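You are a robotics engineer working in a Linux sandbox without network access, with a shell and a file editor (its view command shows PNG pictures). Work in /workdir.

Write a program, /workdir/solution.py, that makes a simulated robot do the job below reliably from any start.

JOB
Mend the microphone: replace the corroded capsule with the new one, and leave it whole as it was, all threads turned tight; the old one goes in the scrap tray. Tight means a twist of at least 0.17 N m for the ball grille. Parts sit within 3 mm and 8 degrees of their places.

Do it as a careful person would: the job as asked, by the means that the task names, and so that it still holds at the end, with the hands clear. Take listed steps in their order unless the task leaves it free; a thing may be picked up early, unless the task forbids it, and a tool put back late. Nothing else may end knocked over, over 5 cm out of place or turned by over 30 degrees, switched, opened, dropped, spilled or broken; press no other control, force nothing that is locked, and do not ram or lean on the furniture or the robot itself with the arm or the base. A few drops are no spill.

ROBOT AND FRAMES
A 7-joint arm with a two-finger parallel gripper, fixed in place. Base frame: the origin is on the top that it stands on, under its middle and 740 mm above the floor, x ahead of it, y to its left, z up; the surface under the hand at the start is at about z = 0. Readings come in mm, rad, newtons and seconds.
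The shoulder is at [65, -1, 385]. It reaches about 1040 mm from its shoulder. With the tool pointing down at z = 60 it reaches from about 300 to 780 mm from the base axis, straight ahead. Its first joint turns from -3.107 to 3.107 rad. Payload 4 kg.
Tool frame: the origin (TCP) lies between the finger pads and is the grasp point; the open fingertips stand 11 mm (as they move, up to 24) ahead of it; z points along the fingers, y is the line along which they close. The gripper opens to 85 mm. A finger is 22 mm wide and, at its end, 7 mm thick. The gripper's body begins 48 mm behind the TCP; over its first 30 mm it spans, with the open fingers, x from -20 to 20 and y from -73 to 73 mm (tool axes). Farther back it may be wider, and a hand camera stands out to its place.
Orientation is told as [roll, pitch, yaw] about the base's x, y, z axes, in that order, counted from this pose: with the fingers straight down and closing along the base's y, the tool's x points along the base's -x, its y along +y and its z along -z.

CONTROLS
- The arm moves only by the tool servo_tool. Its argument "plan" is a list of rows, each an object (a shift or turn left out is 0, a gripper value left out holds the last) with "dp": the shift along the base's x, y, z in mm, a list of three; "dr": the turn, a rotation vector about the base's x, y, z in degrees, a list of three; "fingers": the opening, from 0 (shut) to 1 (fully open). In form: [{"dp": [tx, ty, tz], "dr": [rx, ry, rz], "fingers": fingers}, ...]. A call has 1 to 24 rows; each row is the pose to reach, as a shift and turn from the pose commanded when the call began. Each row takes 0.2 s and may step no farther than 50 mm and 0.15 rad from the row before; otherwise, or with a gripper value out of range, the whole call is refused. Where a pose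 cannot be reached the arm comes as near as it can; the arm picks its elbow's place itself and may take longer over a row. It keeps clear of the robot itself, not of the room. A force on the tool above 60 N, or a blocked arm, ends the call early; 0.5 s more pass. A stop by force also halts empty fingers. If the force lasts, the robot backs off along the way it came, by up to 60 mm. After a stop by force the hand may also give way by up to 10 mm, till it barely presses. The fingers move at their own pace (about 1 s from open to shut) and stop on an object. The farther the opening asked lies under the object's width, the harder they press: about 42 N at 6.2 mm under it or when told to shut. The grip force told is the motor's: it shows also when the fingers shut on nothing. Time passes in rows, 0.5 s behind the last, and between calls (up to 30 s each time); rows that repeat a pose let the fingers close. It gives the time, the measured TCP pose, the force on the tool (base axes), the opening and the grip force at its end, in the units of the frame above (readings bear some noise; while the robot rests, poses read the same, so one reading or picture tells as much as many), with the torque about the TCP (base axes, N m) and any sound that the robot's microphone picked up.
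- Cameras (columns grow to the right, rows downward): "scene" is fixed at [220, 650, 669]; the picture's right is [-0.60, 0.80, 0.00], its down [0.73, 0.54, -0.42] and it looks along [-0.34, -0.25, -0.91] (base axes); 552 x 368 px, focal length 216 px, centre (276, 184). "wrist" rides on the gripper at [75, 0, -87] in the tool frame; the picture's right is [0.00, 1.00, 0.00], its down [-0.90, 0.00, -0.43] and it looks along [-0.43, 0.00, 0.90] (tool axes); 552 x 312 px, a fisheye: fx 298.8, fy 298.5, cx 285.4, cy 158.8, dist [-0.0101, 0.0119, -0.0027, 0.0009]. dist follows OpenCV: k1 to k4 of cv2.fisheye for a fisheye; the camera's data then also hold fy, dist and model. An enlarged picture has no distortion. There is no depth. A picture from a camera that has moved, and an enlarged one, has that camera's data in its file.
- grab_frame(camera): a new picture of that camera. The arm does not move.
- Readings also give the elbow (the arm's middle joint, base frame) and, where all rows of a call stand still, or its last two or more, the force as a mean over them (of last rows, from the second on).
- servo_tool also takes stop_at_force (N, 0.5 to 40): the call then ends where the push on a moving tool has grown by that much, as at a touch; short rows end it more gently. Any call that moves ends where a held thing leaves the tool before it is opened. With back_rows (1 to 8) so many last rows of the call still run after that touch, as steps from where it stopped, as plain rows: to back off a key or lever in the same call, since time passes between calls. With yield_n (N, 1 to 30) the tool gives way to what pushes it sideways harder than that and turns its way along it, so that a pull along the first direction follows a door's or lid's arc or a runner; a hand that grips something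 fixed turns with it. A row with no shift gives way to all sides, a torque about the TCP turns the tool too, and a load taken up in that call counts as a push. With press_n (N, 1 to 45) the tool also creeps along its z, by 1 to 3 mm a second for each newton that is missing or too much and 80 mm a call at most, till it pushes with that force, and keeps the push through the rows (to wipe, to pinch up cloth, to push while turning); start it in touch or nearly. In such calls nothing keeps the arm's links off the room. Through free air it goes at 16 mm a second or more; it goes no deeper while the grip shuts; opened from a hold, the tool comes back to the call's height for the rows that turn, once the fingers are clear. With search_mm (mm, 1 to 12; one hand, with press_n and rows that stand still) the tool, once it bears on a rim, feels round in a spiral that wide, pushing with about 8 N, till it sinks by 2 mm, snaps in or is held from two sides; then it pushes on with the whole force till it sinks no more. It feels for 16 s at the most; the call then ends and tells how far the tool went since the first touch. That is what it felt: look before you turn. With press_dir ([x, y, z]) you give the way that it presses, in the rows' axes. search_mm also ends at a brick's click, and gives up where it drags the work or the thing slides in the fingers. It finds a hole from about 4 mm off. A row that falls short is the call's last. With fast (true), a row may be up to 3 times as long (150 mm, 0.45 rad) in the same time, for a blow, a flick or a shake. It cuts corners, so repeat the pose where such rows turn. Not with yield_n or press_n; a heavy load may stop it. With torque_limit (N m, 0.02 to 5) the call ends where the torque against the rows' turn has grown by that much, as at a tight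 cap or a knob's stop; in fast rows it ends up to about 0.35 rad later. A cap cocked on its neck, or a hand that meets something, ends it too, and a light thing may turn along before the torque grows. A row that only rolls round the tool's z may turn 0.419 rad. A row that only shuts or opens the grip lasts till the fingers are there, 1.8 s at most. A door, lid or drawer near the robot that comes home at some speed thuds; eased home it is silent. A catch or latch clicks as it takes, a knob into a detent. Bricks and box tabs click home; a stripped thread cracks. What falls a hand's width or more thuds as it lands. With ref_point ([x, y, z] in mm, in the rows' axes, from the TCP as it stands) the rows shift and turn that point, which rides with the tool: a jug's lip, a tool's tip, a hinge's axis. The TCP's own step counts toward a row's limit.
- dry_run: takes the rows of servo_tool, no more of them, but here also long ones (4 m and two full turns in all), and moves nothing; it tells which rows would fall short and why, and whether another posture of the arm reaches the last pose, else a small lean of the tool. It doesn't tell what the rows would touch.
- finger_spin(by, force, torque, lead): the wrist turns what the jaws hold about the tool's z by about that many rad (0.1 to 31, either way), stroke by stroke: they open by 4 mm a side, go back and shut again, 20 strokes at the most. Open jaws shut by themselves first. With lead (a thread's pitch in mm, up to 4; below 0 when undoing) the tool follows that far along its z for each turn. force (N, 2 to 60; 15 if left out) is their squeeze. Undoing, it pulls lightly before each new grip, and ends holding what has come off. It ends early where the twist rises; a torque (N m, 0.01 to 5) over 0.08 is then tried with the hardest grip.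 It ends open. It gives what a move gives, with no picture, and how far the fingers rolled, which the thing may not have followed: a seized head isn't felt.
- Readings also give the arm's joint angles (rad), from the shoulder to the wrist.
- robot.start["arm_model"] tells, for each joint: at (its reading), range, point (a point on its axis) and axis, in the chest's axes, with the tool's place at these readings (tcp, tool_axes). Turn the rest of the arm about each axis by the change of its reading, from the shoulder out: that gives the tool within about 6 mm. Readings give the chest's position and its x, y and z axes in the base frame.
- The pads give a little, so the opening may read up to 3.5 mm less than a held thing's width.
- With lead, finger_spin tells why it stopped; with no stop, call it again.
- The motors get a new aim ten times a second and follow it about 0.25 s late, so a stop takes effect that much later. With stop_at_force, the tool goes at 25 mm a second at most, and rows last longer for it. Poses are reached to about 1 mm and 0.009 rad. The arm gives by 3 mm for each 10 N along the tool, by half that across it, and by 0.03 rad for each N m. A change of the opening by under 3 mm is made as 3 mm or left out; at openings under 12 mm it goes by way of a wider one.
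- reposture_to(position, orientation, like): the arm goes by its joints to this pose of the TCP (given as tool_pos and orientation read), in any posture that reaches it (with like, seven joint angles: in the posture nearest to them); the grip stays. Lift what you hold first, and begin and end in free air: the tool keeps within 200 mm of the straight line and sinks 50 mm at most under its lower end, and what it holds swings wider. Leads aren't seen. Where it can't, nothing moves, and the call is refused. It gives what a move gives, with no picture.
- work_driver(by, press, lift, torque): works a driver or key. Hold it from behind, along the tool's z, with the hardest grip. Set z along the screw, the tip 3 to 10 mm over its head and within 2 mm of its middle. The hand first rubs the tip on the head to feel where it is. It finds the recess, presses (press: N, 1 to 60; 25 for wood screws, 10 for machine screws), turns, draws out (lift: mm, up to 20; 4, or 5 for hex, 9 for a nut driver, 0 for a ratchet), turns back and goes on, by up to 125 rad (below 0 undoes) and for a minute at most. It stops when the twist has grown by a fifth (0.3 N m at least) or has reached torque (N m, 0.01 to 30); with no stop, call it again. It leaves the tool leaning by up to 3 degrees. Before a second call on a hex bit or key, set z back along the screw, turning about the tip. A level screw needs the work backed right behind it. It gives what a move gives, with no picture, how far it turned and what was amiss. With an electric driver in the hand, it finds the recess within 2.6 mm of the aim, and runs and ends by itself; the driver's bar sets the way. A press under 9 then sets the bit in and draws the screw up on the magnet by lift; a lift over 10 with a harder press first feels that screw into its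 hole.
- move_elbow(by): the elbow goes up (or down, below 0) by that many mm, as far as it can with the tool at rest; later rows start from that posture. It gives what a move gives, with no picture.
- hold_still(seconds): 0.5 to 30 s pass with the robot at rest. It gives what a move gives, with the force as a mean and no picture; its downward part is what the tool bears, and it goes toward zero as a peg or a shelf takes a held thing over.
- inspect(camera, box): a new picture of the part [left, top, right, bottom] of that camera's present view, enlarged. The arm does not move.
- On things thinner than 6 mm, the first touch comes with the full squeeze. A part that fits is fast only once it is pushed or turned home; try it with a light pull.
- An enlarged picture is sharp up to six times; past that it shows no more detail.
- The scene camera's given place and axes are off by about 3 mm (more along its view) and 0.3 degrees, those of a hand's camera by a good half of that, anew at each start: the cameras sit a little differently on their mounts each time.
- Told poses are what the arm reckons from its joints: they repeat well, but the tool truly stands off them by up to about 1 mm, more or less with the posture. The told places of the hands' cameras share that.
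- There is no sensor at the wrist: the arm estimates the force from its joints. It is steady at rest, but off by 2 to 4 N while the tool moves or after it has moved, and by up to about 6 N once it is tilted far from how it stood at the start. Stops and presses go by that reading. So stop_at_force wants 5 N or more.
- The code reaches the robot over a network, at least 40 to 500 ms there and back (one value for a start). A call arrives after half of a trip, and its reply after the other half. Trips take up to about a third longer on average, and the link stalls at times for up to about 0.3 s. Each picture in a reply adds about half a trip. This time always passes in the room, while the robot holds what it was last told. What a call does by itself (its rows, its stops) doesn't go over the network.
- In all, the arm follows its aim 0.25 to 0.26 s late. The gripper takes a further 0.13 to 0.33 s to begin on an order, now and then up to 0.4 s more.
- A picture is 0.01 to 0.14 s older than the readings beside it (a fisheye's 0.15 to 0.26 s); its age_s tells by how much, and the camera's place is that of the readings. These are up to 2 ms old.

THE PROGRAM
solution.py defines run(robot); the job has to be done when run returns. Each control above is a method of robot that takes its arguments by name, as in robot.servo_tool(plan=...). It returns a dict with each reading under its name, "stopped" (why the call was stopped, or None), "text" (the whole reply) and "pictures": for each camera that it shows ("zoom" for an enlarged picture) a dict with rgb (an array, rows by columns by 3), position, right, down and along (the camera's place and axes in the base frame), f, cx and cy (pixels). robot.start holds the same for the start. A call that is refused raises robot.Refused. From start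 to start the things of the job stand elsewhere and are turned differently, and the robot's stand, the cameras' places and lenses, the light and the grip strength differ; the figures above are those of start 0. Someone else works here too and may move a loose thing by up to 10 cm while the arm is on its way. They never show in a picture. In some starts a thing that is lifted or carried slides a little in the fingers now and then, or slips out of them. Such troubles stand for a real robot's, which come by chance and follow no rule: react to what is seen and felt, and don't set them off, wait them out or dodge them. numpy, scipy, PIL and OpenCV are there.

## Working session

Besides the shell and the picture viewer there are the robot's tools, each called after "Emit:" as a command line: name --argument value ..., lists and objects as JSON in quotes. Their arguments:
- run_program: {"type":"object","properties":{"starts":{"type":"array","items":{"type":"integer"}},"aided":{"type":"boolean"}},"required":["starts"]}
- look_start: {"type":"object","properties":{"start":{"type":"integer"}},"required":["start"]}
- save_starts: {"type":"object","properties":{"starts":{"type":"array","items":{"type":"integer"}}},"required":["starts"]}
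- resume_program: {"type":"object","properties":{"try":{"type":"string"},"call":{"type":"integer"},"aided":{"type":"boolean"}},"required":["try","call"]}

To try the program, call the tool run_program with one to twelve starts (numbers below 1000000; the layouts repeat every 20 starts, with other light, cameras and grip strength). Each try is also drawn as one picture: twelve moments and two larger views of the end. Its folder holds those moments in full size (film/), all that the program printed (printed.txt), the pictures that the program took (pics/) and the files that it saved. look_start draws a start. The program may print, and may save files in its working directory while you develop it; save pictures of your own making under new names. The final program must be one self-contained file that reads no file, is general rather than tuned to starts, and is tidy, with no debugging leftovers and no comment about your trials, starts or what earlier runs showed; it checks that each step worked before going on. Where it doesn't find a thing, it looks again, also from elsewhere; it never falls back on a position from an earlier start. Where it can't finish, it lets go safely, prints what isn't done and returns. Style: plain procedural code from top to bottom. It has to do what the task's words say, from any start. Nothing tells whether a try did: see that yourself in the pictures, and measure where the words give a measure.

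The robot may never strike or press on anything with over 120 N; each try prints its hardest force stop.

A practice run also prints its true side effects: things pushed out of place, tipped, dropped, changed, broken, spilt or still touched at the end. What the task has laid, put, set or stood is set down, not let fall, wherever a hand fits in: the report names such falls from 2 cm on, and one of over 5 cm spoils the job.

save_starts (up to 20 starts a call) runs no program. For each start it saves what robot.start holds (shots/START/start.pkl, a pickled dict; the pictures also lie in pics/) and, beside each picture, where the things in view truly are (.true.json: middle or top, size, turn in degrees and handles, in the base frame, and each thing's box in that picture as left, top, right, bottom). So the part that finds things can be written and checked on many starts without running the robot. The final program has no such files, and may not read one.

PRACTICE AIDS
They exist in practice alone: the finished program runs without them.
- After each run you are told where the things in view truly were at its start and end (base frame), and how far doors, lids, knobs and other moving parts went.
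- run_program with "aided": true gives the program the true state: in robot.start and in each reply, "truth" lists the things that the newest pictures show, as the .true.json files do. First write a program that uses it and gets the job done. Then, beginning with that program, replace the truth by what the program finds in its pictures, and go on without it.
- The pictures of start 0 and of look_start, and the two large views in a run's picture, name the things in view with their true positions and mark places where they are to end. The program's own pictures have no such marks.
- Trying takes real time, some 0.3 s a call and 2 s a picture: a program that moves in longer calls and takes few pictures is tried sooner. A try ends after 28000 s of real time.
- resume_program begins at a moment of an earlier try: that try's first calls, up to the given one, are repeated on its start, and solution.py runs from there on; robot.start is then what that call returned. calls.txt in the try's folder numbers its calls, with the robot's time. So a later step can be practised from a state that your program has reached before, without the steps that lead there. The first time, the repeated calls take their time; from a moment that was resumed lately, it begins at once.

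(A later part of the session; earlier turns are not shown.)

```bash
cd /workdir && cat p3.py
```

```text
# ---------------------------------------------------------------- the arm

def note(job, reading):
    job.reading, job.tcp = reading, np.array(reading["tool_pos"], float)
    job.axes = Rotation.from_euler("xyz", reading["orientation"]).as_matrix() @ TOOL_DOWN
    job.heard += str(reading.get("heard", ""))
    return reading


def act(job, control, **arguments):
    return note(job, getattr(job.robot, control)(**arguments))


def attitude(heading, lean=0.0):
    return Rotation.from_euler("yz", [-lean, heading - 180.0], degrees=True).as_matrix() @ TOOL_DOWN


def split(axes):
    """An attitude as a heading and the rotation vector that then leans it."""
    turn = np.cross(-UP, axes[:, 2])
    turn *= np.radians(tilt_of(-axes[:, 2])) / (np.linalg.norm(turn) + 1e-12)
    return heading_of(Rotation.from_rotvec(-turn).apply(axes[:, 0])), turn


def angle_between(axes, other):
    return np.degrees(Rotation.from_matrix(axes @ other.T).magnitude())


def bearing(p):
    return heading_of(p - SHOULDER)


def reach_of(p):
    return float(np.linalg.norm(flat(p - SHOULDER)))


def stretch(p, axes):
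    return float(np.linalg.norm(p - axes[:, 2] * LINKS[2] - SHOULDER))


def tip_length(opening):
    return 24.3 - 13.3 * (opening / 85.0) ** 2.4


def elbow_circle(p, axes):
    """The middle of the circle on which the elbow can swing, and its radii upward and aside."""
    wrist, extent = p - axes[:, 2] * LINKS[2], stretch(p, axes)
    along, aside = (wrist - SHOULDER) / extent, level(bearing(wrist) + 90)
    foot = (LINKS[0] ** 2 - LINKS[1] ** 2 + extent ** 2) / (2 * extent)
    radius = np.sqrt(max(LINKS[0] ** 2 - foot ** 2, 1.0))
    return SHOULDER + along * foot, np.cross(along, aside) * radius, aside * radius


def swivel_of(job):
    """How far the elbow is swung aside from its highest place."""
    middle, upward, aside = elbow_circle(job.tcp, job.axes)
    spoke = np.array(job.reading["elbow"]) - middle
    return heading_of([spoke @ upward, spoke @ aside])


def shelf_room(job, p, axes, swivels=(0.0,)):
    """The room that the arm has to spare before the wall and its shelf, at the worst of these swivels."""
    if job.wall is None:
        return np.inf
    (middle, upward, aside), angles = elbow_circle(p, axes), np.radians(swivels)[:, None]
    elbows, wrist = middle + upward * np.cos(angles) + aside * np.sin(angles), p - axes[:, 2] * LINKS[2]
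    links = [(SHOULDER, elbows), (elbows, wrist), (wrist, p - axes[:, 2] * 100)]
    points = np.concatenate([np.linspace(*ends, 9).reshape(-1, 3) for ends in links])
    out, slope = (points - job.wall.point) @ job.wall.normal, (SHELF_HEIGHT - BRACE_HEIGHT) / SHELF_DEPTH
    under = (BRACE_HEIGHT + slope * out - points[:, 2]) / np.hypot(1, slope)
    return float(np.minimum(out, np.maximum(out - SHELF_DEPTH, under)).min()) - ARM_RADIUS


def off_shelf(job, p, axes):
    """The place itself, or the nearest one straight out from the wall that keeps the arm off the shelf."""
    for _ in range(80):
        if shelf_room(job, p, axes) > 12:
            break
        p = p + 5 * job.wall.normal
    return p


def way(job, start, end, axes, step):
    """Poses along a line that bends round the shelf, turning from the present attitude the way
    round that the wrist allows."""
    (h0, lean0), (h1, lean1) = split(job.axes), split(axes)
    joint = np.degrees(job.reading["joint angles"][6])
    wound = joint + wrap(h0 - bearing(start) - joint)
    turn = wrap(h1 - h0)
    if abs(turn) > 10:
        turn = wrap(h1 - bearing(end)) - wound + wrap(bearing(end) - bearing(start))
    angle = np.radians(abs(turn)) + np.linalg.norm(lean1 - lean0)
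    count = int(np.ceil(max(np.linalg.norm(end - start) / step, angle / 0.14, 1)))
    poses, last = [], start
    for t in np.arange(1, count + 1) / count:
        turned = Rotation.from_rotvec(lean0 + (lean1 - lean0) * t).as_matrix() @ attitude(h0 + turn * t)
        p = off_shelf(job, start + (end - start) * t, turned)
        poses += [(q, turned) for q in np.linspace(last, p, int(np.linalg.norm(p - last) / 40) + 2)[1:]]
        last = p
    return poses


def rows(origin, axes, poses):
    """The poses as a plan's rows. A turn that grows past half a circle keeps its sense."""
    plan, last = [], np.zeros(3)
    for p, a in poses:
        turn = Rotation.from_matrix(a @ axes.T).as_rotvec(degrees=True)
        last = min(turn, turn - 360 * unit(turn + 1e-9), key=lambda t: np.linalg.norm(t - last))
        plan.append({"dp": (p - origin).tolist(), "dr": last.tolist()})
    return plan


def safe_rows(job, poses):
    """How many of the poses one call may take before the elbow, which drifts aside as the hand
    goes and turns, could meet the shelf or be kept by it from going up again."""
    swivel, drift = swivel_of(job), 0.0
    for count, (p, axes) in enumerate(poses[:24]):
        drift = max(drift, 0.6 * angle_between(job.axes, axes) + 0.07 * np.linalg.norm(p - job.tcp))
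        arc = np.linspace(np.clip(swivel - drift, -90, 0), np.clip(swivel + drift, 0, 90), 11)
        if shelf_room(job, p, axes, arc) < 0:
            return count
    return len(poses[:24])


def follow(job, poses, **options):
    """Runs through the poses, keeping the elbow off the shelf, and returns why it stopped, if it did."""
    origin, poses = (job.tcp, job.axes), poses + poses[-1:]
    while poses:
        arc = np.linspace(0, swivel_of(job), 7)
        if abs(arc[-1]) > 4 and safe_rows(job, poses) < len(poses[:3]) and shelf_room(job, *origin, arc) > -5:
            act(job, "move_elbow", by=300)
        room_now, room_next = (shelf_room(job, *pose, [swivel_of(job)]) for pose in (origin, poses[0]))
        if room_next < min(-5, room_now):
            return "the arm comes too near the shelf"
        count = max(safe_rows(job, poses), 1)
        if act(job, "servo_tool", plan=rows(*origin, poses[:count]), **options)["stopped"]:
            return job.reading["stopped"]
        origin, poses = poses[count - 1], poses[count:]
    return ""


def move(job, target, axes=None, step=35.0):
    """Goes through free air, as near to the target as the shelf allows, and makes sure of
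    arriving with whatever is held."""
    axes = job.axes if axes is None else axes
    target = off_shelf(job, target, axes)
    for _ in range(8 if job.held else 3):
        stopped = follow(job, way(job, job.tcp, target, axes, step))
        if job.held and stopped:
            check_held(job)
        if stopped and "left the tool" not in stopped:
            break
        if not stopped and np.linalg.norm(job.tcp - target) < 2.5 and angle_between(job.axes, axes) < 1.7:
            return
    job.shunned.append((target, axes))
    if "too near the shelf" in stopped:
        nudge(job, 30 * job.wall.normal)
    raise Setback("the arm did not get there" + (stopped and ": " + stopped))


def line_up(job, target, axes):
    """Moves, then takes out what the joints' friction leaves of the error."""
    move(job, target, axes, 15.0)
    for _ in range(3):
        error = flat(target - job.tcp)
        if np.linalg.norm(error) < 0.35:
            break
        nudge(job, 0.7 * error)


def nudge(job, shift, turn=(0.0, 0.0, 0.0)):
    """Shifts the aim, whatever the tool bears on."""
    return act(job, "servo_tool", plan=[{"dp": list(map(float, shift)), "dr": list(map(float, turn))}] * 2)


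def feel(job, target, force, enough=3.0):
    """Goes toward the target till a touch and returns the way left. The force reading wanders,
    so an early stop counts only when it comes again."""
    axes, touches = job.axes, 0
    for _ in range(5):
        stopped = follow(job, way(job, job.tcp, target, axes, 4.5), stop_at_force=force)
        left = float(np.linalg.norm(job.tcp - target))
        if job.held and "left the tool" in stopped:
            check_held(job)
        else:
            touches += 1
        if not stopped or left < enough or touches == 2:
            break
    return left


def fingers(job, opening):
    for _ in range(3):
        if not act(job, "servo_tool", plan=[{"fingers": float(np.clip(opening / 85.0, 0, 1))}])["stopped"]:
            break
    return job.reading["gripper_width"]


def let_go(job):
    fingers(job, job.reading["gripper_width"] + 16)
    job.held = None


def raise_elbow(job):
    """The elbow drifts aside as the wrist turns; one posture keeps the arm's own error the same."""
    if abs(job.reading["joint angles"][2]) > 0.3:
        act(job, "move_elbow", by=300)


def lookout(place):
    """The point above a place, or near it, where the hand is clear of everything and free to turn."""
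    return flat(SHOULDER) + level(bearing(place)) * np.clip(reach_of(place), 400, 650) + UP * SURVEY_HEIGHT


def reposture(job, angles):
    """Moves by the joints to a posture with the elbow in line and the wrist's last joint as it is."""
    swing, pitch, elbow, wrist = angles
    wound = float(np.clip(job.reading["joint angles"][6], -2.3, 2.3))
    pitches = np.degrees(np.cumsum([pitch, elbow, wrist]))
    target = SHOULDER + sum(length * axis_at(np.degrees(swing), tilt) for length, tilt in zip(LINKS, pitches))
    axes = Rotation.from_euler("ZYZ", [swing, pitch + elbow + wrist, np.pi - wound]).as_matrix()
    act(job, "reposture_to", position=target.tolist(),
        orientation=Rotation.from_matrix(axes @ TOOL_DOWN).as_euler("xyz").tolist(),
        like=[float(swing), pitch, 0.0, elbow, 0.0, wrist, wound])


def straighten(job, place):
    """Brings the raised, empty hand to the lookout over a place, with the elbow up. Where the
    robot's own mast is in the way, the arm stands up and swings over it."""
    swing = np.radians(bearing(place))
    try:
        reposture(job, (swing, *WORKING))
    except job.robot.Refused:
        reposture(job, (job.reading["joint angles"][0], *STANDING))
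        reposture(job, (swing, *STANDING))
        reposture(job, (swing, *WORKING))
    move(job, lookout(place), attitude(split(job.axes)[0]))


def rise(job):
    """Takes the hand up out of everything's way."""
    high = 230.0 if stretch(flat(job.tcp) + UP * 230, job.axes) < WRIST_REACH else 130.0
    if job.tcp[2] < high:
        move(job, flat(job.tcp) + UP * high, step=25.0)
    if reach_of(job.tcp) > 650:
        move(job, flat(lookout(job.tcp)) + UP * max(job.tcp[2], 230.0))
    move(job, lookout(job.tcp), attitude(split(job.axes)[0]))


# ---------------------------------------------------------------- the hand camera

def camera_axes(picture):
    return np.array([picture[key] for key in ("right", "down", "along")], float).T


def with_camera(picture, position, axes):
    return dict(picture, position=position, right=axes[:, 0], down=axes[:, 1], along=axes[:, 2])


def placed(job, picture):
    """Prepares a hand camera picture, with the camera's place corrected by the calibration.
    The arm settles after a move, so the hand's pose is brought up to date from the picture."""
    job.axes = Rotation.from_matrix(camera_axes(picture) @ camera_axes(job.lens).T).as_matrix()
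    job.tcp = picture["position"] - job.axes @ job.lens["position"]
    mount = Rotation.from_rotvec(job.camera_error[3:]).as_matrix() @ camera_axes(job.lens)
    return prepare(with_camera(picture, picture["position"] + job.axes @ job.camera_error[:3], job.axes @ mount))


def snapshot(job):
    return placed(job, job.robot.grab_frame(camera="wrist")["pictures"]["wrist"])


def close_up(job, point, radius):
    """An enlarged picture of what lies within the radius of a point."""
    lens, inward = job.lens, job.axes.T @ (point - job.tcp)
    half = radius * lens["f"] / np.linalg.norm(inward - lens["position"])
    size = np.array(lens["rgb"].shape[1::-1])
    pixel = np.clip(project(lens, inward), 20, size - 20)
    box = [int(v) for v in (*np.maximum(pixel - half, 0), *np.minimum(pixel + half, size))]
    return placed(job, job.robot.inspect(camera="wrist", box=box)["pictures"]["zoom"])


def see_seated(job, name, reach=4.0, picture=None, height_slack=0.05):
    """The part as it sits on the microphone, or None."""
    middle = job.mic + UP * SEATS[name]
    picture = picture or close_up(job, middle, corners(name).max() + reach + 8)
    return recognise(name, picture, [(level_grid(middle, reach, 2.0), UP)], (3, 3, height_slack, 0.05, 0.05, 0.05))


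def see_on_top(job, name):
    """The part on the microphone, be it seated, cocked or merely lying on it, or None."""
    seat, under = job.mic + UP * SEATS[name], [part for part in job.stack if part != name][-1]
    picture = close_up(job, seat + UP * 8, corners(name).max() + 22)
    seen = recognise(name, picture, [(level_grid(seat + UP * over, 4.0, 2.0), UP) for over in (0, 3)],
                     (3, 3, 4, 2, 2, 0.05))
    if seen and seen.share > 0.8:
        return seen
    uncovered = see_seated(job, under, picture=picture)
    if uncovered and uncovered.share > 0.88:
        return None
    guesses = [(level_grid(seat + UP * over, 9.0, 3.0), axis) for over in (0, 7, 14, 21)
               for axis in [UP] + [axis_at(h, tilt) for h in range(0, 360, 45) for tilt in (13, 28)]]
    guesses += [(level_grid(job.mic + UP * (seated_top(under) + rest_height(name, axis)), 12.0, 3.0), axis)
                for axis in resting_axes(name, 30.0)]
    return recognise(name, picture, guesses, (4, 4, 4, 8, 8, 10))


def see_resting(job, name, near, reach=18.0):
    """The part as it rests near a place, whichever way up, or None."""
    if near[2] > SEATS["socket"]:
        return see_on_top(job, name)
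    picture = close_up(job, near, corners(name).max() + reach + 6)
    guesses = [(level_grid(flat(near) + UP * rest_height(name, axis), reach, 3.0), axis)
               for axis in resting_axes(name, 30.0 if name == "grille" else 15.0)]
    seen = recognise(name, picture, guesses, (5, 5, 4, 6, 6, 10))
    if seen is None:
        return None
    steady = min((0.0, GRIPS[name].lying, 180.0), key=lambda tilt: abs(tilt - tilt_of(seen.axis)))
    axis = axis_at(heading_of(seen.axis), steady)
    drop = rest_height(name, axis) - seen.middle[2]
    if abs(steady - tilt_of(seen.axis)) > 8 or drop < -3.5:
        return seen
    ray = seen.middle - picture["position"]
    return fit_edges(name, picture, seen.middle + ray * drop / ray[2], axis, np.eye(3), (3, 3, 0.05, 0.05, 0.05, 5))


def held_pose(job):
    return job.tcp + job.axes @ job.held.middle, job.axes @ job.held.axis


def see_held(job):
    """The held part's middle and axis in the tool's axes, or None. It has most likely stayed or
    slid along the fingers, so turned poses are tried only where that fits badly."""
    name = job.held.name
    picture = close_up(job, held_pose(job)[0], corners(name).max() + 16)
    if name == "filter":
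        picture["right"] = picture["right"] * min(1.0, job.reading["gripper_width"] / job.held.width)
    middle, axis = held_pose(job)
    shifts = grid_around(np.zeros(3), level(0) / 2, UP, 12.0, 0.8)
    middles, unlikely = middle + shifts @ job.axes.T, np.abs(shifts) @ [0.012, 0.0, 0.002]
    best, best_merit = None, 0.0
    for turn in (0, -5, 5, -10, 10, -16, 16, -24, 24, -33, 33):
        turned = Rotation.from_rotvec(job.axes[:, 1] * np.radians(turn)).apply(axis)
        score = edge_match(name, picture, middles, turned) + 0.5 * colour_match(name, picture, middles, turned)
        fit = fit_edges(name, picture, middles[np.argmax(score - unlikely)], turned, job.axes,
                        (2, 1, 3, 0.05, 4 if turn else 0.05, 0.05))
        merit = fit.share - (0.08 + abs(turn) / 300 if turn else 0) * (2 if name == "grille" else 1)
        if fit.found and merit > best_merit:
            best, best_merit = fit, merit
        if best_merit > 0.84:
            break
    return best and (job.axes.T @ (best.middle - job.tcp), job.axes.T @ best.axis)


def check_held(job):
    """Follows a part that has slid in the fingers; gives up one that has slipped out. A rigid part
    also shows in the opening. What counts is the change since the first sighting, which takes
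    the camera's own error out."""
    held = job.held
    apart = job.reading["gripper_width"] > held.width - 11
    seen = see_held(job) if apart else None
    if seen is None and apart and held.name != "filter":
        return
    if seen is None:
        job.held, job.lost = None, held.name
        raise Setback(f"the {held.name} is no longer in the fingers")
    middle, axis = seen
    if held.bias is None:
        held.bias = (middle - held.middle) * (np.linalg.norm(middle - held.middle) < 2.5)
    slide, ray = middle - held.bias - held.middle, unit(middle - job.lens["position"])
    depth = slide[0] / ray[0]
    along_fingers = slide[2] - depth * ray[2]
    if abs(depth) > 2.2 or axis @ held.axis < np.cos(np.radians(3)):
        held.middle, held.axis = held.middle + slide * [1, 0, 1], axis
    elif abs(along_fingers) > 0.6:
        held.middle = held.middle + UP * along_fingers


# ---------------------------------------------------------------- the table

def cell_of(job, points):
    cells = np.rint((points[..., :2] - job.cells[0, 0, :2]) / CELL).astype(int)
    return tuple(np.moveaxis(np.clip(cells, 0, len(job.cells) - 1), -1, 0))


def distances(job, point):
    return np.linalg.norm(job.cells - flat(point), axis=-1)


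def map_table(job, pictures):
    """Notes which cells show bare mat or the holder's plate from any side, and where the tray stands."""
    if job.pictures:
        job.once_clear = job.once_clear | job.bare | tray_cells(job)
    job.pictures, job.vacated, bare, plate = pictures, False, False, False
    for picture in pictures:
        tint, inside, job.cells = top_view(picture, job.mic, MAP_REACH, 0.0)
        bare = bare | ndimage.binary_opening(inside & (likeness(tint, "mat") > 0.6), iterations=2)
        tint, inside, _ = top_view(picture, job.mic, MAP_REACH, 8.0)
        plate = plate | (inside & is_orange(tint))
    job.bare = ~ndimage.binary_opening(~bare)
    job.plate = ndimage.binary_closing(plate | job.bare) & ~job.bare & (distances(job, job.mic) < 80)
    job.tray = next(filter(None, (spot_tray(picture, job.mic) for picture in pictures)), None)


def find_wall(job):
    """The bench's front edge is the mat's longest straight border nearby; the wall stands across from it."""
    sides = np.array([level(heading) for heading in range(360)])
    extents = job.cells[job.bare & (distances(job, job.mic) < MAP_REACH)][::5] @ sides.T
    borders = np.percentile(extents, 99.8, axis=0)
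    front = np.sum(extents > borders - 12, axis=0).argmax()
    job.wall = SimpleNamespace(point=sides[front] * (borders[front] - BENCH_DEPTH), normal=sides[front])


def hidden_by(job, name):
    """The cells that a resting part hides from the nearest of the survey's eyes."""
    middle = job.places[name].middle
    eye = min((picture["position"] for picture in job.pictures), key=lambda p: np.linalg.norm(p - middle))
    return np.linalg.norm(np.cross(middle - eye, unit(job.cells - eye)), axis=-1) < size_of(name) + 9


def tray_cells(job):
    cells = np.zeros(job.bare.shape, np.uint8)
    if job.tray:
        cv2.fillConvexPoly(cells, np.stack(cell_of(job, job.tray.box)[::-1], 1).astype(np.int32), 1)
    return cells > 0


def relief(job, without=None):
    """How high things may stand over each cell, a margin included; 0 over bare mat."""
    from_mic, tray = distances(job, job.mic), tray_cells(job)
    taken = ndimage.binary_opening(~job.bare & ~job.plate)
    heights = taken * np.minimum(12 + 2.2 * CELL * ndimage.distance_transform_edt(taken), 275.0)
    heights *= ~(job.vacated | (hidden_by(job, without) if without in job.places else np.False_))
    heights[job.plate] = 9
    heights[(taken & (from_mic < 48) & ~job.once_clear) | (from_mic < 24)] = 45
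    for name in job.stack:
        heights[from_mic < corners(name)[:, 0].max()] = seated_top(name)
    heights[ndimage.binary_dilation(tray, iterations=3) & (heights > 24) & (from_mic > 48)] = 24
    heights[tray] = 24
    heights[ndimage.binary_erosion(tray, iterations=2)] = 4
    for name, place in job.places.items():
        if name != without:
            heights[distances(job, place.middle) < size_of(name)] = place.middle[2] + rest_height(name, -place.axis)
    return ndimage.maximum_filter(heights, size=5)


def hull(opening, held=None):
    """Points all over the hand and the wrist, and over what is held, in the tool's axes."""
    half, knuckle = opening / 2, 58 + 0.18 * opening
    boxes = [((-11, 11), (half, half + 8), (-15, tip_length(opening))),
             ((-13, 13), (half, half + 17), (-20, 3)),
             ((-15, 15), (half, 40 + 0.38 * opening), (-48, -20)),
             ((-20, 20), (0, knuckle), (-90, -48)),
             ((-78, 40), (0, 22), (-105, -58)),
             ((-40, 40), (0, 40), (-150, -72)),
             ((40, 98), (0, 18), (-112, -84)),
             ((40, 92), (0, 48), (-178, -142)),
             ((-48, 48), (0, 48), (-360, -150))]
    points = []
    for box in boxes:
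        ticks = [np.linspace(low, high, int((high - low) / 11) + 2) for low, high in box]
        points.append(np.stack(np.meshgrid(*ticks), -1).reshape(-1, 3))
    points += [p * [1, -1, 1] for p in points]
    if held:
        angles = np.linspace(0, 2 * np.pi, 16, endpoint=False)
        body = np.concatenate([ring(r, h, angles) for r, h in corners(held.name)])
        points.append(held.middle + body @ axes_around(held.axis))
    return np.concatenate(points)


def headroom(job, heights, points, p, axes):
    """How far each point of the hand in this pose stays above the things under it."""
    world = p + points @ axes.T
    under = heights[cell_of(job, world)]
    return np.where(under > 0, world[:, 2] - under, 99.0)


def crossing(job, target, axes):
    """The poses of the lowest level way to above the target that keeps well over everything."""
    heights, points = relief(job), hull(job.reading["gripper_width"], job.held)
    clearance = 60.0 if np.linalg.norm(flat(target - job.tcp)) > 40 else 10.0
    top = max(job.tcp[2], target[2])
    while True:
        poses = way(job, flat(job.tcp) + UP * top, flat(target) + UP * top, axes, 10.0)
        lowest = min(top + (points @ a[2]).min() for _, a in poses)
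        if top >= SURVEY_HEIGHT or (lowest > clearance
                                    and all(headroom(job, heights, points, p, a).min() > 15 for p, a in poses)):
            return poses
        top += 10.0


def in_reach(job, target, axes):
    """Whether the arm can travel to the target."""
    poses = crossing(job, target + UP * 40, axes)
    top = poses[0][0][2]
    poses = [(flat(job.tcp) + UP * top, job.axes), *poses[::-(len(poses) // 10 + 1)][::-1], (target, axes)]
    return "every row is in reach" in job.robot.dry_run(plan=rows(job.tcp, job.axes, poses))["text"]


def travel(job, target, axes):
    """Goes up as far as the things on the way ask, across, and down to the target."""
    top = crossing(job, target, axes)[0][0][2]
    if top > job.tcp[2] + 1:
        move(job, flat(job.tcp) + UP * top, step=25.0)
    move(job, flat(target) + UP * top, axes)
    if top > target[2] + 1:
        move(job, target, axes, 25.0)


def look_round(job, place):
    """Pictures of the table, taken from above a place toward four sides."""
    if job.tcp[2] < SURVEY_HEIGHT - 40:
        rise(job)
    side = 1 if job.reading["joint angles"][6] > 0 else -1
    for turn in (135, 45, -45, -135):
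        move(job, lookout(place), attitude(bearing(place) + side * turn))
        yield snapshot(job)


def look_further(job, place):
    """Like look_round, for a place that the arm may not get over: it looks from as near as it comes."""
    try:
        move(job, lookout(place), attitude(bearing(place)))
    except Setback:
        place = job.tcp
    return list(look_round(job, place))


def survey(job, further=()):
    pictures = list(look_round(job, job.mic))
    map_table(job, pictures + [picture for place in further for picture in look_further(job, place)])


def candidates(job, name, least=0.5):
    """Poses at which the last survey's pictures look like the part, the best first. Places that
    were clear in an earlier survey count for more, as something has come there since."""
    edge_near = ndimage.distance_transform_edt(~job.bare) * CELL
    likely = (edge_near > 4) & (edge_near < 50) & (distances(job, job.mic) > 28)
    for other, place in job.places.items():
        if other != name:
            likely &= distances(job, place.middle) > size_of(other)
    likely[1::2], likely[:, 1::2] = False, False
    spots, size = job.cells[likely], corners(name)[:, 0].max()
    tinted, seen_by = 0.0, 0.0
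    for picture in job.pictures:
        tint, inside = sample(picture["tint"], project(picture, spots + UP * 1.3 * size))
        tinted, seen_by = tinted + inside * likeness(tint, MAIN_COLOURS[name]), seen_by + inside
    spots = spots[tinted > 0.2 * seen_by]
    tiles, tray, found = np.floor(spots[:, :2] / 60).astype(int), tray_cells(job), []
    for tile in np.unique(tiles, axis=0):
        near = spots[np.all(tiles == tile, axis=1)]
        views = sorted(job.pictures, key=lambda p: -colour_match(name, p, near + UP * size, UP).max())[:2]
        if colour_match(name, views[0], near + UP * size, UP).max() < 0.3:
            continue
        cells = cell_of(job, near)
        for axis in resting_axes(name, 45.0 if name == "grille" else 30.0):
            middles = near + UP * (rest_height(name, axis) + 4.0 * tray[cells][:, None])
            score = np.mean([colour_match(name, picture, middles, axis) for picture in views], axis=0)
            score += 0.25 * job.once_clear[cells]
            found.append((score.max(), SimpleNamespace(middle=middles[score.argmax()], axis=axis)))
    best = []
    for score, place in sorted(found, key=lambda entry: -entry[0]):
        if score > least and all(np.linalg.norm(flat(place.middle - other.middle)) > 25 for other in best):
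            best.append(place)
    return best


def search(job, name):
    """Yields where the part may be: from a new look at the table, from a wider look, and then
    wherever there is a faint likeness."""
    wider, tried = [job.mic + 240 * level(bearing(job.mic) + turn) for turn in (90, 180, 270, 0)], []
    for further, least in (((), 0.5), (wider, 0.5), ((), 0.3)):
        survey(job, further)
        fresh = [place for place in candidates(job, name, least)
                 if all(np.linalg.norm(flat(place.middle - other.middle)) > 20 for other in tried)]
        tried += fresh[:5]
        yield from fresh[:5]


def whereabouts(job, name):
    """Where the part is thought to rest; if that is not known, it is looked for."""
    if job.reading["clock"] > TIME_LIMIT:
        raise Unfinished("the job is taking too long")
    if name not in job.places:
        place = next(job.searches.setdefault(name, search(job, name)), None)
        if place is None:
            job.lost = name
            raise Setback(f"the {name} is nowhere to be seen within reach")
        job.places[name] = place
    return job.places[name]
```

```bash
cd /workdir && cat p1.py p2.py
```

```text
"""Replace a vocal microphone's capsule and close the microphone again.

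Lengths are in mm and angles in degrees, in the base frame unless said otherwise.
A part's pose is its middle and its axis, the unit vector toward its top end.
The hand's attitude is a heading (where its camera side points) and a lean
(about the closing line; above 0 the hand's body leans to the camera side).
"""
from types import SimpleNamespace

import cv2
import numpy as np
from scipy import ndimage
from scipy.optimize import least_squares
from scipy.spatial.transform import Rotation

UP = np.array([0.0, 0.0, 1.0])
TOOL_DOWN = np.diag([-1.0, 1.0, -1.0])
SHOULDER = np.array([60.0, 0.0, 385.0])
LINKS = (420.8, 314.3, 310.0)   # upper arm, forearm, and from the wrist to the TCP
WRIST_REACH = 712.0             # from the shoulder to the wrist, short of a straight elbow
WORKING = (0.5, 1.32, 1.32)     # shoulder, elbow and wrist angles (rad): the hand down, over the table
STANDING = (0.0, 0.5, 1.2)      # the same with the whole arm raised
ARM_RADIUS = 70.0               # round the arm's middle line, a margin included

# A shelf hangs over the back of the bench, on braces that slope down to the wall.
BENCH_DEPTH = 880.0             # from the bench's front edge to the wall
SHELF_DEPTH = 220.0
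SHELF_HEIGHT = 700.0
BRACE_HEIGHT = 560.0

# Colours as log(red/green), log(blue/green) and log brightness less the mat's: mean, spread.
COLOURS = {
    "mat": ((0.0, 0.0, -0.2), (0.06, 0.06, 0.7)),
    "foam": ((0.2, 0.17, -0.5), (0.08, 0.08, 0.5)),
    "black": ((0.18, 0.15, -1.1), (0.11, 0.11, 0.45)),
    "steel": ((0.2, 0.15, 0.2), (0.1, 0.1, 0.6)),
    "mesh": ((0.2, 0.15, -0.1), (0.1, 0.1, 0.8)),
    "blue": ((-0.25, 0.7, -0.35), (0.3, 0.25, 0.6)),
    "rust": ((0.55, -0.25, -0.4), (0.2, 0.25, 0.7)),
    "olive": ((0.25, -0.3, -0.6), (0.17, 0.25, 0.7)),
    "brass": ((0.5, -0.9, 0.0), (0.2, 0.5, 0.8)),
    "maroon": ((0.85, 0.15, -0.6), (0.35, 0.15, 0.7)),
}
MAIN_COLOURS = {"new capsule": "blue", "old capsule": "rust", "filter": "foam", "grille": "mesh", "socket": "brass"}


def capsule_profile(shell, band, face):
    return [(0, -18.5, "black", 0), (7.9, -18.5, "black", 1), (8.9, -17.5, "black", 0),
            (8.9, -6.6, shell, 0), (11.9, -6.6, shell, 1), (11.9, -2.5, band, 1), (11.9, 8.4, shell, 1),
            (11.9, 17.3, face, 1), (10.9, 18.5, face, 1), (0, 18.5, None, 0)]


# The parts are turned bodies. A profile lists (radius, height over the middle, colour of the
# surface from there on, whether a line shows there) from the bottom up.
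PROFILES = {
    "new capsule": capsule_profile("steel", "blue", "steel"),
    "old capsule": capsule_profile("olive", "rust", "rust"),
    "filter": [(0, -12, "black", 0), (12.5, -12, "foam", 1), (16.1, -12, "foam", 0),
               (16.1, 9.2, "foam", 0), (14.3, 11.8, "foam", 0), (0, 11.8, None, 0)],
    "grille": [(0, -27, "black", 0), (17.5, -27, "steel", 1), (20.5, -27, "steel", 0),
               (20.5, -18, "mesh", 1), (23.5, -11, "mesh", 0), (25.3, -3.5, "black", 0),
               (26, -3.5, "black", 1), (26, 4.2, "black", 1), (25.3, 4.2, "mesh", 0),
               (23.5, 11, "mesh", 0), (18.5, 20, "mesh", 0), (10, 25, "mesh", 0), (0, 27, None, 0)],
    "socket": [(0, -10, "maroon", 0), (20.5, -10, "maroon", 0), (20.5, -5.7, "maroon", 0),
               (19.8, -5, "maroon", 0), (16.5, -5, "brass", 0), (16.5, -0.5, "brass", 1),
               (16, 0, "brass", 0), (9.7, 0, "black", 1), (0, 0, None, 0)],
}

# How each part is gripped: its width, how far under that the fingers are sent, the point of its
# axis that is taken, how far that lies ahead of the TCP, and its tilt when it lies on its side.
CAPSULE_GRIP = SimpleNamespace(width=24.0, squeeze=85.0, point=4.5, ahead=15.0, lying=90.0)
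GRIPS = {
    "new capsule": CAPSULE_GRIP,
    "old capsule": CAPSULE_GRIP,
    "filter": SimpleNamespace(width=32.2, squeeze=1.7, point=2.0, ahead=12.0, lying=90.0),
    "grille": SimpleNamespace(width=52.0, squeeze=85.0, point=0.0, ahead=2.0, lying=77.0),
}

# The height of each part's middle in the microphone as it stands in its holder.
SEATS = {"socket": 124.0, "old capsule": 131.0, "new capsule": 131.0, "filter": 143.0, "grille": 145.0}

THREAD_PITCH = 1.0
TIGHTEN_TO = 0.45       # N m, well over the 0.17 asked for
SURVEY_HEIGHT = 330.0
CELL = 2.5              # of the maps of the table
MAP_REACH = 500.0       # from the microphone to the maps' edges
ATTEMPTS = 40
TIME_LIMIT = 2400.0     # seconds


class Unfinished(Exception):
    """The job cannot go on."""


class Setback(Exception):
    """A step went wrong in a way that a new attempt may mend."""


# ---------------------------------------------------------------- geometry

def unit(v):
    return v / np.linalg.norm(v, axis=-1, keepdims=True)


def level(heading):
    return np.array([np.cos(np.radians(heading)), np.sin(np.radians(heading)), 0.0])


def heading_of(v):
    return float(np.degrees(np.arctan2(v[1], v[0])))


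def tilt_of(axis):
    return float(np.degrees(np.arccos(np.clip(axis[2], -1, 1))))


def axis_at(heading, tilt):
    return level(heading) * np.sin(np.radians(tilt)) + UP * np.cos(np.radians(tilt))


def wrap(angle):
    return (angle + 180.0) % 360.0 - 180.0


def flat(p):
    return np.array([p[0], p[1], 0.0])


def axes_around(axis):
    """Rows: two directions across the axis, and the axis."""
    across = unit(np.cross(axis, UP if abs(axis[2]) < 0.7 else [1.0, 0.0, 0.0]))
    return np.array([across, np.cross(axis, across), axis])


def project(picture, points):
    d = np.asarray(points) - picture["position"]
    x, y, z = d @ picture["right"], d @ picture["down"], d @ picture["along"]
    if picture.get("model") == "fisheye":
        off = np.hypot(x, y) + 1e-9
        angle = np.arctan2(off, z)
        scale = angle * np.polyval([*picture["dist"][::-1], 1.0], angle ** 2) / off
    else:
        scale = 1.0 / np.maximum(z, 1e-3)
    return np.stack([picture["cx"] + picture["f"] * x * scale,
                     picture["cy"] + picture.get("fy", picture["f"]) * y * scale], -1)


def sample(image, pixels):
    """The image's values at these pixels, and which of them lie inside it."""
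    height, width = image.shape[:2]
    u, v = pixels[..., 0], pixels[..., 1]
    inside = (u >= 0) & (u <= width - 1) & (v >= 0) & (v <= height - 1)
    count = u.size
    grid = np.zeros((-(-count // 1024) * 1024, 2), np.float32)
    grid[:count] = np.clip(pixels.reshape(-1, 2), -1, 2000)
    values = cv2.remap(image, grid.reshape(-1, 1024, 2), None, cv2.INTER_LINEAR,
                       borderMode=cv2.BORDER_REPLICATE)
    return values.reshape(len(grid), -1)[:count].reshape(u.shape + image.shape[2:]), inside


# ---------------------------------------------------------------- the parts' shapes

def corners(name):
    return np.array([row[:2] for row in PROFILES[name]], float)


def seated_top(name):
    return SEATS[name] + corners(name)[-1, 1]


def size_of(name):
    return float(np.linalg.norm(corners(name), axis=1).max())


def rest_height(name, axis):
    """How high the middle lies when the part touches the table with its axis so."""
    r, h = corners(name).T
    return float(np.max(r * np.hypot(axis[0], axis[1]) - h * axis[2]))


def in_sight(name, points, eye):
    """Which points of the part its own body does not hide (all in the part's axes)."""
    r, h = corners(name).T
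    steps = np.array([0.7, 1.5, 2.5, 4, 6, 9, 13, 18, 24, 32])
    ray = points[:, None] + unit(eye - points)[:, None] * steps[:, None]
    radius = np.interp(ray[..., 2], h + 1e-6 * np.arange(len(h)), r, left=0, right=0)
    return ~np.any(np.hypot(ray[..., 0], ray[..., 1]) < radius - 0.1, axis=1)


def ring(radius, height, angles):
    return np.stack(np.broadcast_arrays(radius * np.cos(angles), radius * np.sin(angles), height), -1)


def facing(start, end, points, eye):
    """Whether the surface between two profile corners faces the eye at these points."""
    normal = (unit(points * [1, 1, 0]) * (end[1] - start[1]) + UP * (start[0] - end[0]))
    return np.sum(normal * (eye - points), axis=1) > 0


def outline(name, eye):
    """Points and tangents of the lines that the part shows to the eye, in its own axes."""
    profile, shape = PROFILES[name], corners(name)
    points, tangents = [], []
    for i in range(1, len(shape) - 1):
        angles = np.linspace(0, 2 * np.pi, int(shape[i, 0] * 4), endpoint=False)
        circle = ring(*shape[i], angles)
        below, above = facing(shape[i - 1], shape[i], circle, eye), facing(shape[i], shape[i + 1], circle, eye)
        shows = (below | above) if profile[i][3] else (below != above)
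        points.append(circle[shows])
        tangents.append(ring(1.0, 0.0, angles[shows] + np.pi / 2))
        (r0, h0), (r1, h1) = shape[i], shape[i + 1]
        if h1 - h0 > 2:
            t = np.linspace(0.1, 0.9, int((h1 - h0) / 1.5))
            cosine = (r0 + (r1 - r0) / (h1 - h0) * (eye[2] - h0)) / (np.hypot(eye[0], eye[1]) + 1e-9)
            for side in (-1, 1) if abs(cosine) < 1 else ():
                angle = np.arctan2(eye[1], eye[0]) + side * np.arccos(cosine)
                points.append(ring(r0 + (r1 - r0) * t, h0 + (h1 - h0) * t, angle))
                tangents.append(np.tile(unit(ring(r1 - r0, h1 - h0, angle)), (len(t), 1)))
    points, tangents = np.concatenate(points), np.concatenate(tangents)
    seen = in_sight(name, points, eye)
    return points[seen], tangents[seen]


def skin(name, eye):
    """Points of each colour that the part shows to the eye, and points just outside its outline."""
    profile, shape = PROFILES[name], corners(name)
    patches, rim = {}, []
    for start, end, row in zip(shape[:-1], shape[1:], profile):
        length = np.linalg.norm(end - start)
        count = int(length / 2.5)
        for t in (np.arange(count) + 0.5) / max(count, 1):
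            radius, height = start + t * (end - start)
            circle = ring(radius, height, np.linspace(0, 2 * np.pi, int(radius * 1.3) + 2, endpoint=False) + t)
            outward = (unit(circle * [1, 1, 0]) * (end[1] - start[1]) + UP * (start[0] - end[0])) / length
            circle = circle[np.sum(outward * unit(eye - circle), axis=1) > 0.3]
            patches.setdefault(row[2], []).append(circle[in_sight(name, circle, eye)])
        rim.append(ring(*end, np.linspace(0, 2 * np.pi, 32, endpoint=False)))
    patches = {colour: np.concatenate(points) for colour, points in patches.items()}
    view = axes_around(unit(eye))
    rim = np.concatenate(rim) - eye
    rim = eye - rim * (np.linalg.norm(eye) / (rim @ view[2]))[:, None]
    around = ring(1.0, 0.0, np.linspace(0, 2 * np.pi, 36, endpoint=False)) @ view
    edge = np.max(rim @ around.T, axis=0)
    cosines = np.maximum(around @ around.T, 1e-3)
    outside = around * (np.min(edge / cosines, axis=1) + 2.5)[:, None]
    return {colour: points for colour, points in patches.items() if len(points) >= 5}, outside


# ---------------------------------------------------------------- reading pictures

def prepare(picture):
    """Adds 'tint': each pixel's colour in the terms of COLOURS, so whatever the light."""
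    blur = max(0.6, picture["f"] / 1100.0)
    log = np.log(cv2.GaussianBlur(picture["rgb"].astype(np.float32), (0, 0), blur) + 6.0)
    tint = np.dstack([log[..., 0] - log[..., 1], log[..., 2] - log[..., 1], log.mean(axis=2)])
    pixels = tint[::3, ::3].reshape(-1, 3)
    mat = np.array([-0.19, -0.18, np.median(pixels[:, 2])])
    for radius in (0.14, 0.08, 0.05):
        green = pixels[np.linalg.norm(pixels[:, :2] - mat[:2], axis=1) < radius]
        if len(green) > 200:
            mat = np.median(green, axis=0)
    picture["tint"] = (tint - mat).astype(np.float32)
    return picture


def likeness(tint, colour):
    """From 0 to 1, how well the tints go with a colour, or with what the parts stand before."""
    if colour == "ground":
        return np.maximum(likeness(tint, "mat"), np.clip((tint[..., 0] - 0.33) / 0.12, 0, 1))
    mean, spread = np.array(COLOURS[colour], np.float32)
    return 1.0 / (1.0 + (np.sum(((tint - mean) / spread) ** 2, axis=-1) / 4.0) ** 2)


def colour_match(name, picture, middles, axis, alone=False):
    """From 0 to 1 for each of these nearby places, how like the part the picture looks there: in
    all its colours and the ground around it, or alone in the most telling colour that shows."""
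    axes = axes_around(axis)
    patches, outside = skin(name, axes @ (picture["position"] - middles.mean(axis=0)))
    areas = [*patches.items(), ("ground", outside)]
    if alone:
        areas = [max(patches.items(), key=lambda patch: (patch[0] == MAIN_COLOURS[name], len(patch[1])))]
    total, weights = 0.0, 0.0
    for colour, points in areas:
        tint, inside = sample(picture["tint"], project(picture, middles[:, None] + points @ axes))
        weight = weights if colour == "ground" else np.sqrt(len(points))
        total = total + weight * np.mean(likeness(tint, colour) * inside, axis=1)
        weights += weight
    return total / weights


def edge_strength(picture, pixels, normals, half):
    """From 0 to 1, how strongly the picture changes across these pixels."""
    a, inside = sample(picture["tint"], pixels + normals * half)
    b, _ = sample(picture["tint"], pixels - normals * half)
    contrast = np.linalg.norm((a - b) * [2.5, 2.5, 1.0], axis=-1)
    return inside * contrast / (contrast + 0.15)


def drawn(name, picture, middle, axis):
    """The part's lines at a pose: points from its middle, their pixels and normals, pixels per mm."""
    axes = axes_around(axis)
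    points, tangents = outline(name, axes @ (picture["position"] - middle))
    points, tangents = points @ axes, tangents @ axes
    pixels = project(picture, middle + points)
    along = unit(project(picture, middle + points + 0.1 * tangents) - pixels)
    scale = np.linalg.norm(project(picture, middle + picture["right"]) - project(picture, middle))
    return points, pixels, along[:, ::-1] * [1, -1], scale


def edge_match(name, picture, middles, axis):
    """From 0 to 1 for each of these nearby places, how well the part's lines meet edges."""
    points, _, normals, scale = drawn(name, picture, middles.mean(axis=0), axis)
    pixels = project(picture, middles[:, None] + points)
    return edge_strength(picture, pixels, normals, max(1.0, 0.35 * scale)).mean(axis=1)


def fit_edges(name, picture, middle, axis, frame, slack):
    """Draws the part's lines onto the picture's edges. slack tells how far it may shift along
    (mm) and turn about (degrees) each of the frame's columns. Returns its pose, the share of
    the lines that lie on edges, and whether that and its colour show it to be the part."""
    slack = np.concatenate([slack[:3], np.radians(slack[3:])])
    moved, share = np.zeros(6), 0.0
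    for reach in (1.6, 1.6, 1.0, 1.0, 0.6, 0.6, 0.45):
        points, pixels, normals, scale = drawn(name, picture, middle, axis)
        offsets = np.linspace(-1, 1, 25) * max(reach, 1.5 / scale)
        strength = edge_strength(picture, pixels[:, None] + normals[:, None] * offsets[:, None] * scale,
                                 normals[:, None], max(0.8, 0.15 * scale))
        votes = strength * np.exp(-0.5 * (offsets / offsets[-1]) ** 2)
        votes = np.maximum(votes - 0.85 * votes.max(axis=1, keepdims=True), 0) * (
            np.abs(offsets - offsets[votes.argmax(axis=1)][:, None]) < 0.4) + 1e-12
        miss = votes @ offsets / votes.sum(axis=1)
        trust = np.clip((strength.max(axis=1) - 0.2) / 0.3, 0, 1)
        motions = [np.tile(d, (len(points), 1)) for d in frame.T] + [np.cross(d, points) for d in frame.T]
        slopes = np.stack([np.sum((project(picture, middle + points + 0.01 * m) - pixels) * normals, axis=1)
                           for m in motions], 1) / (0.01 * scale)
        step = np.zeros(6)
        for _ in range(4):
            weight = trust / (1 + ((miss - slopes @ step) / (0.35 * reach)) ** 2) ** 2 / 0.6 ** 2
            step = np.linalg.solve(slopes.T @ (slopes * weight[:, None]) + np.diag(slack ** -2.0),
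                                   slopes.T @ (weight * miss) - moved / slack ** 2)
        share = float(np.mean((trust > 0.5) & (np.abs(miss - slopes @ step) < 0.22)))
        moved += step
        middle = middle + frame @ step[:3]
        axis = Rotation.from_rotvec(frame @ step[3:]).apply(axis)
    found = share > 0.55 and colour_match(name, picture, middle[None], axis, alone=True)[0] > 0.35
    return SimpleNamespace(middle=middle, axis=axis, share=share, found=found)


def grid_around(middle, first, second, reach, step):
    ticks = np.arange(-reach, reach + 1e-6, step)
    return middle + (ticks[:, None, None] * first + ticks[None, :, None] * second).reshape(-1, 3)


def level_grid(middle, reach, step):
    return grid_around(middle, level(0), level(90), reach, step)


def resting_axes(name, step):
    """The ways in which the part can rest on something flat."""
    tilts = (GRIPS[name].lying, 110.0, 145.0) if name == "grille" else (GRIPS[name].lying,)
    return [UP, -UP] + [axis_at(h, tilt) for tilt in tilts for h in np.arange(0.0, 360.0, step)]


def recognise(name, picture, guesses, slack):
    """The best fit among the guesses, each a level grid of middles with an axis, or None."""
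    rough = []
    for middles, axis in guesses:
        score = colour_match(name, picture, middles, axis) + 0.5 * edge_match(name, picture, middles, axis)
        rough.append((score.max(), middles[score.argmax()], axis))
    best, best_score = None, 0.0
    for _, middle, axis in sorted(rough, key=lambda entry: -entry[0])[:8]:
        middles = level_grid(middle, 3.0, 0.5)
        middle = middles[edge_match(name, picture, middles, axis).argmax()]
        fit = fit_edges(name, picture, middle, axis, np.eye(3), slack)
        length = len(drawn(name, picture, fit.middle, fit.axis)[0]) / (8.0 * corners(name)[:, 0].max())
        score = (colour_match(name, picture, fit.middle[None], fit.axis)[0]
                 + fit.share + 0.25 * length * (2 * fit.share - 1))
        if fit.found and score > best_score:
            best, best_score = fit, score
    return best


def top_view(picture, around, reach, height):
    """The picture's tints on a level square of cells, which cells it shows, and their places."""
    places = level_grid(flat(around) + UP * height, reach, CELL)
    places = places.reshape(int(np.sqrt(len(places))), -1, 3)
    tint, inside = sample(picture["tint"], project(picture, places))
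    return tint, inside & ((places - picture["position"]) @ picture["along"] > 0), places


def blobs(mask, places):
    """Each patch of the mask as its cells, its rectangle's middle, long side and short side."""
    labels, count = ndimage.label(ndimage.binary_closing(mask, iterations=2))
    for label in np.flatnonzero(np.bincount(labels.ravel(), minlength=count + 1)[1:] > 150) + 1:
        cells = labels == label
        middle, sides, _ = cv2.minAreaRect(places[cells][:, :2].astype(np.float32))
        yield cells, flat(middle), max(sides), min(sides)


def is_orange(tint):
    return (tint[..., 0] > 0.38) & (tint[..., 0] < 0.95) & (tint[..., 1] < -0.13)


def spot_holders(picture):
    """Places of orange plates that lie on the mat; those drawn on the leaflet lie on paper."""
    tint, inside, places = top_view(picture, SHOULDER, 950.0, 10.0)
    mat = likeness(tint, "mat") > 0.5
    found = []
    for cells, middle, long, short in blobs(inside & is_orange(tint), places):
        away = ndimage.distance_transform_edt(~cells) * CELL
        on_mat = np.mean(mat[(away > 8) & (away < 25) & inside])
        if 50 < long < 190 and 30 < short < 130 and on_mat > 0.4 and reach_of(middle) > 250:
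            found.append((on_mat - abs(long - 115) / 300 - abs(short - 65) / 300, middle))
    return found


def spot_tray(picture, around):
    """The scrap tray's middle and outline, if the picture shows it whole."""
    tint, inside, places = top_view(picture, around, MAP_REACH, 16.0)
    red = inside & (tint[..., 0] > 0.5) & (tint[..., 1] > -0.1)
    for cells, middle, long, short in blobs(red, places):
        if abs(long - 110) < 16 and abs(short - 85) < 16 and cells.sum() * CELL ** 2 > 0.6 * long * short:
            box = cv2.boxPoints(cv2.minAreaRect(places[cells][:, :2].astype(np.float32)))
            return SimpleNamespace(middle=middle, box=box)
    return None
```

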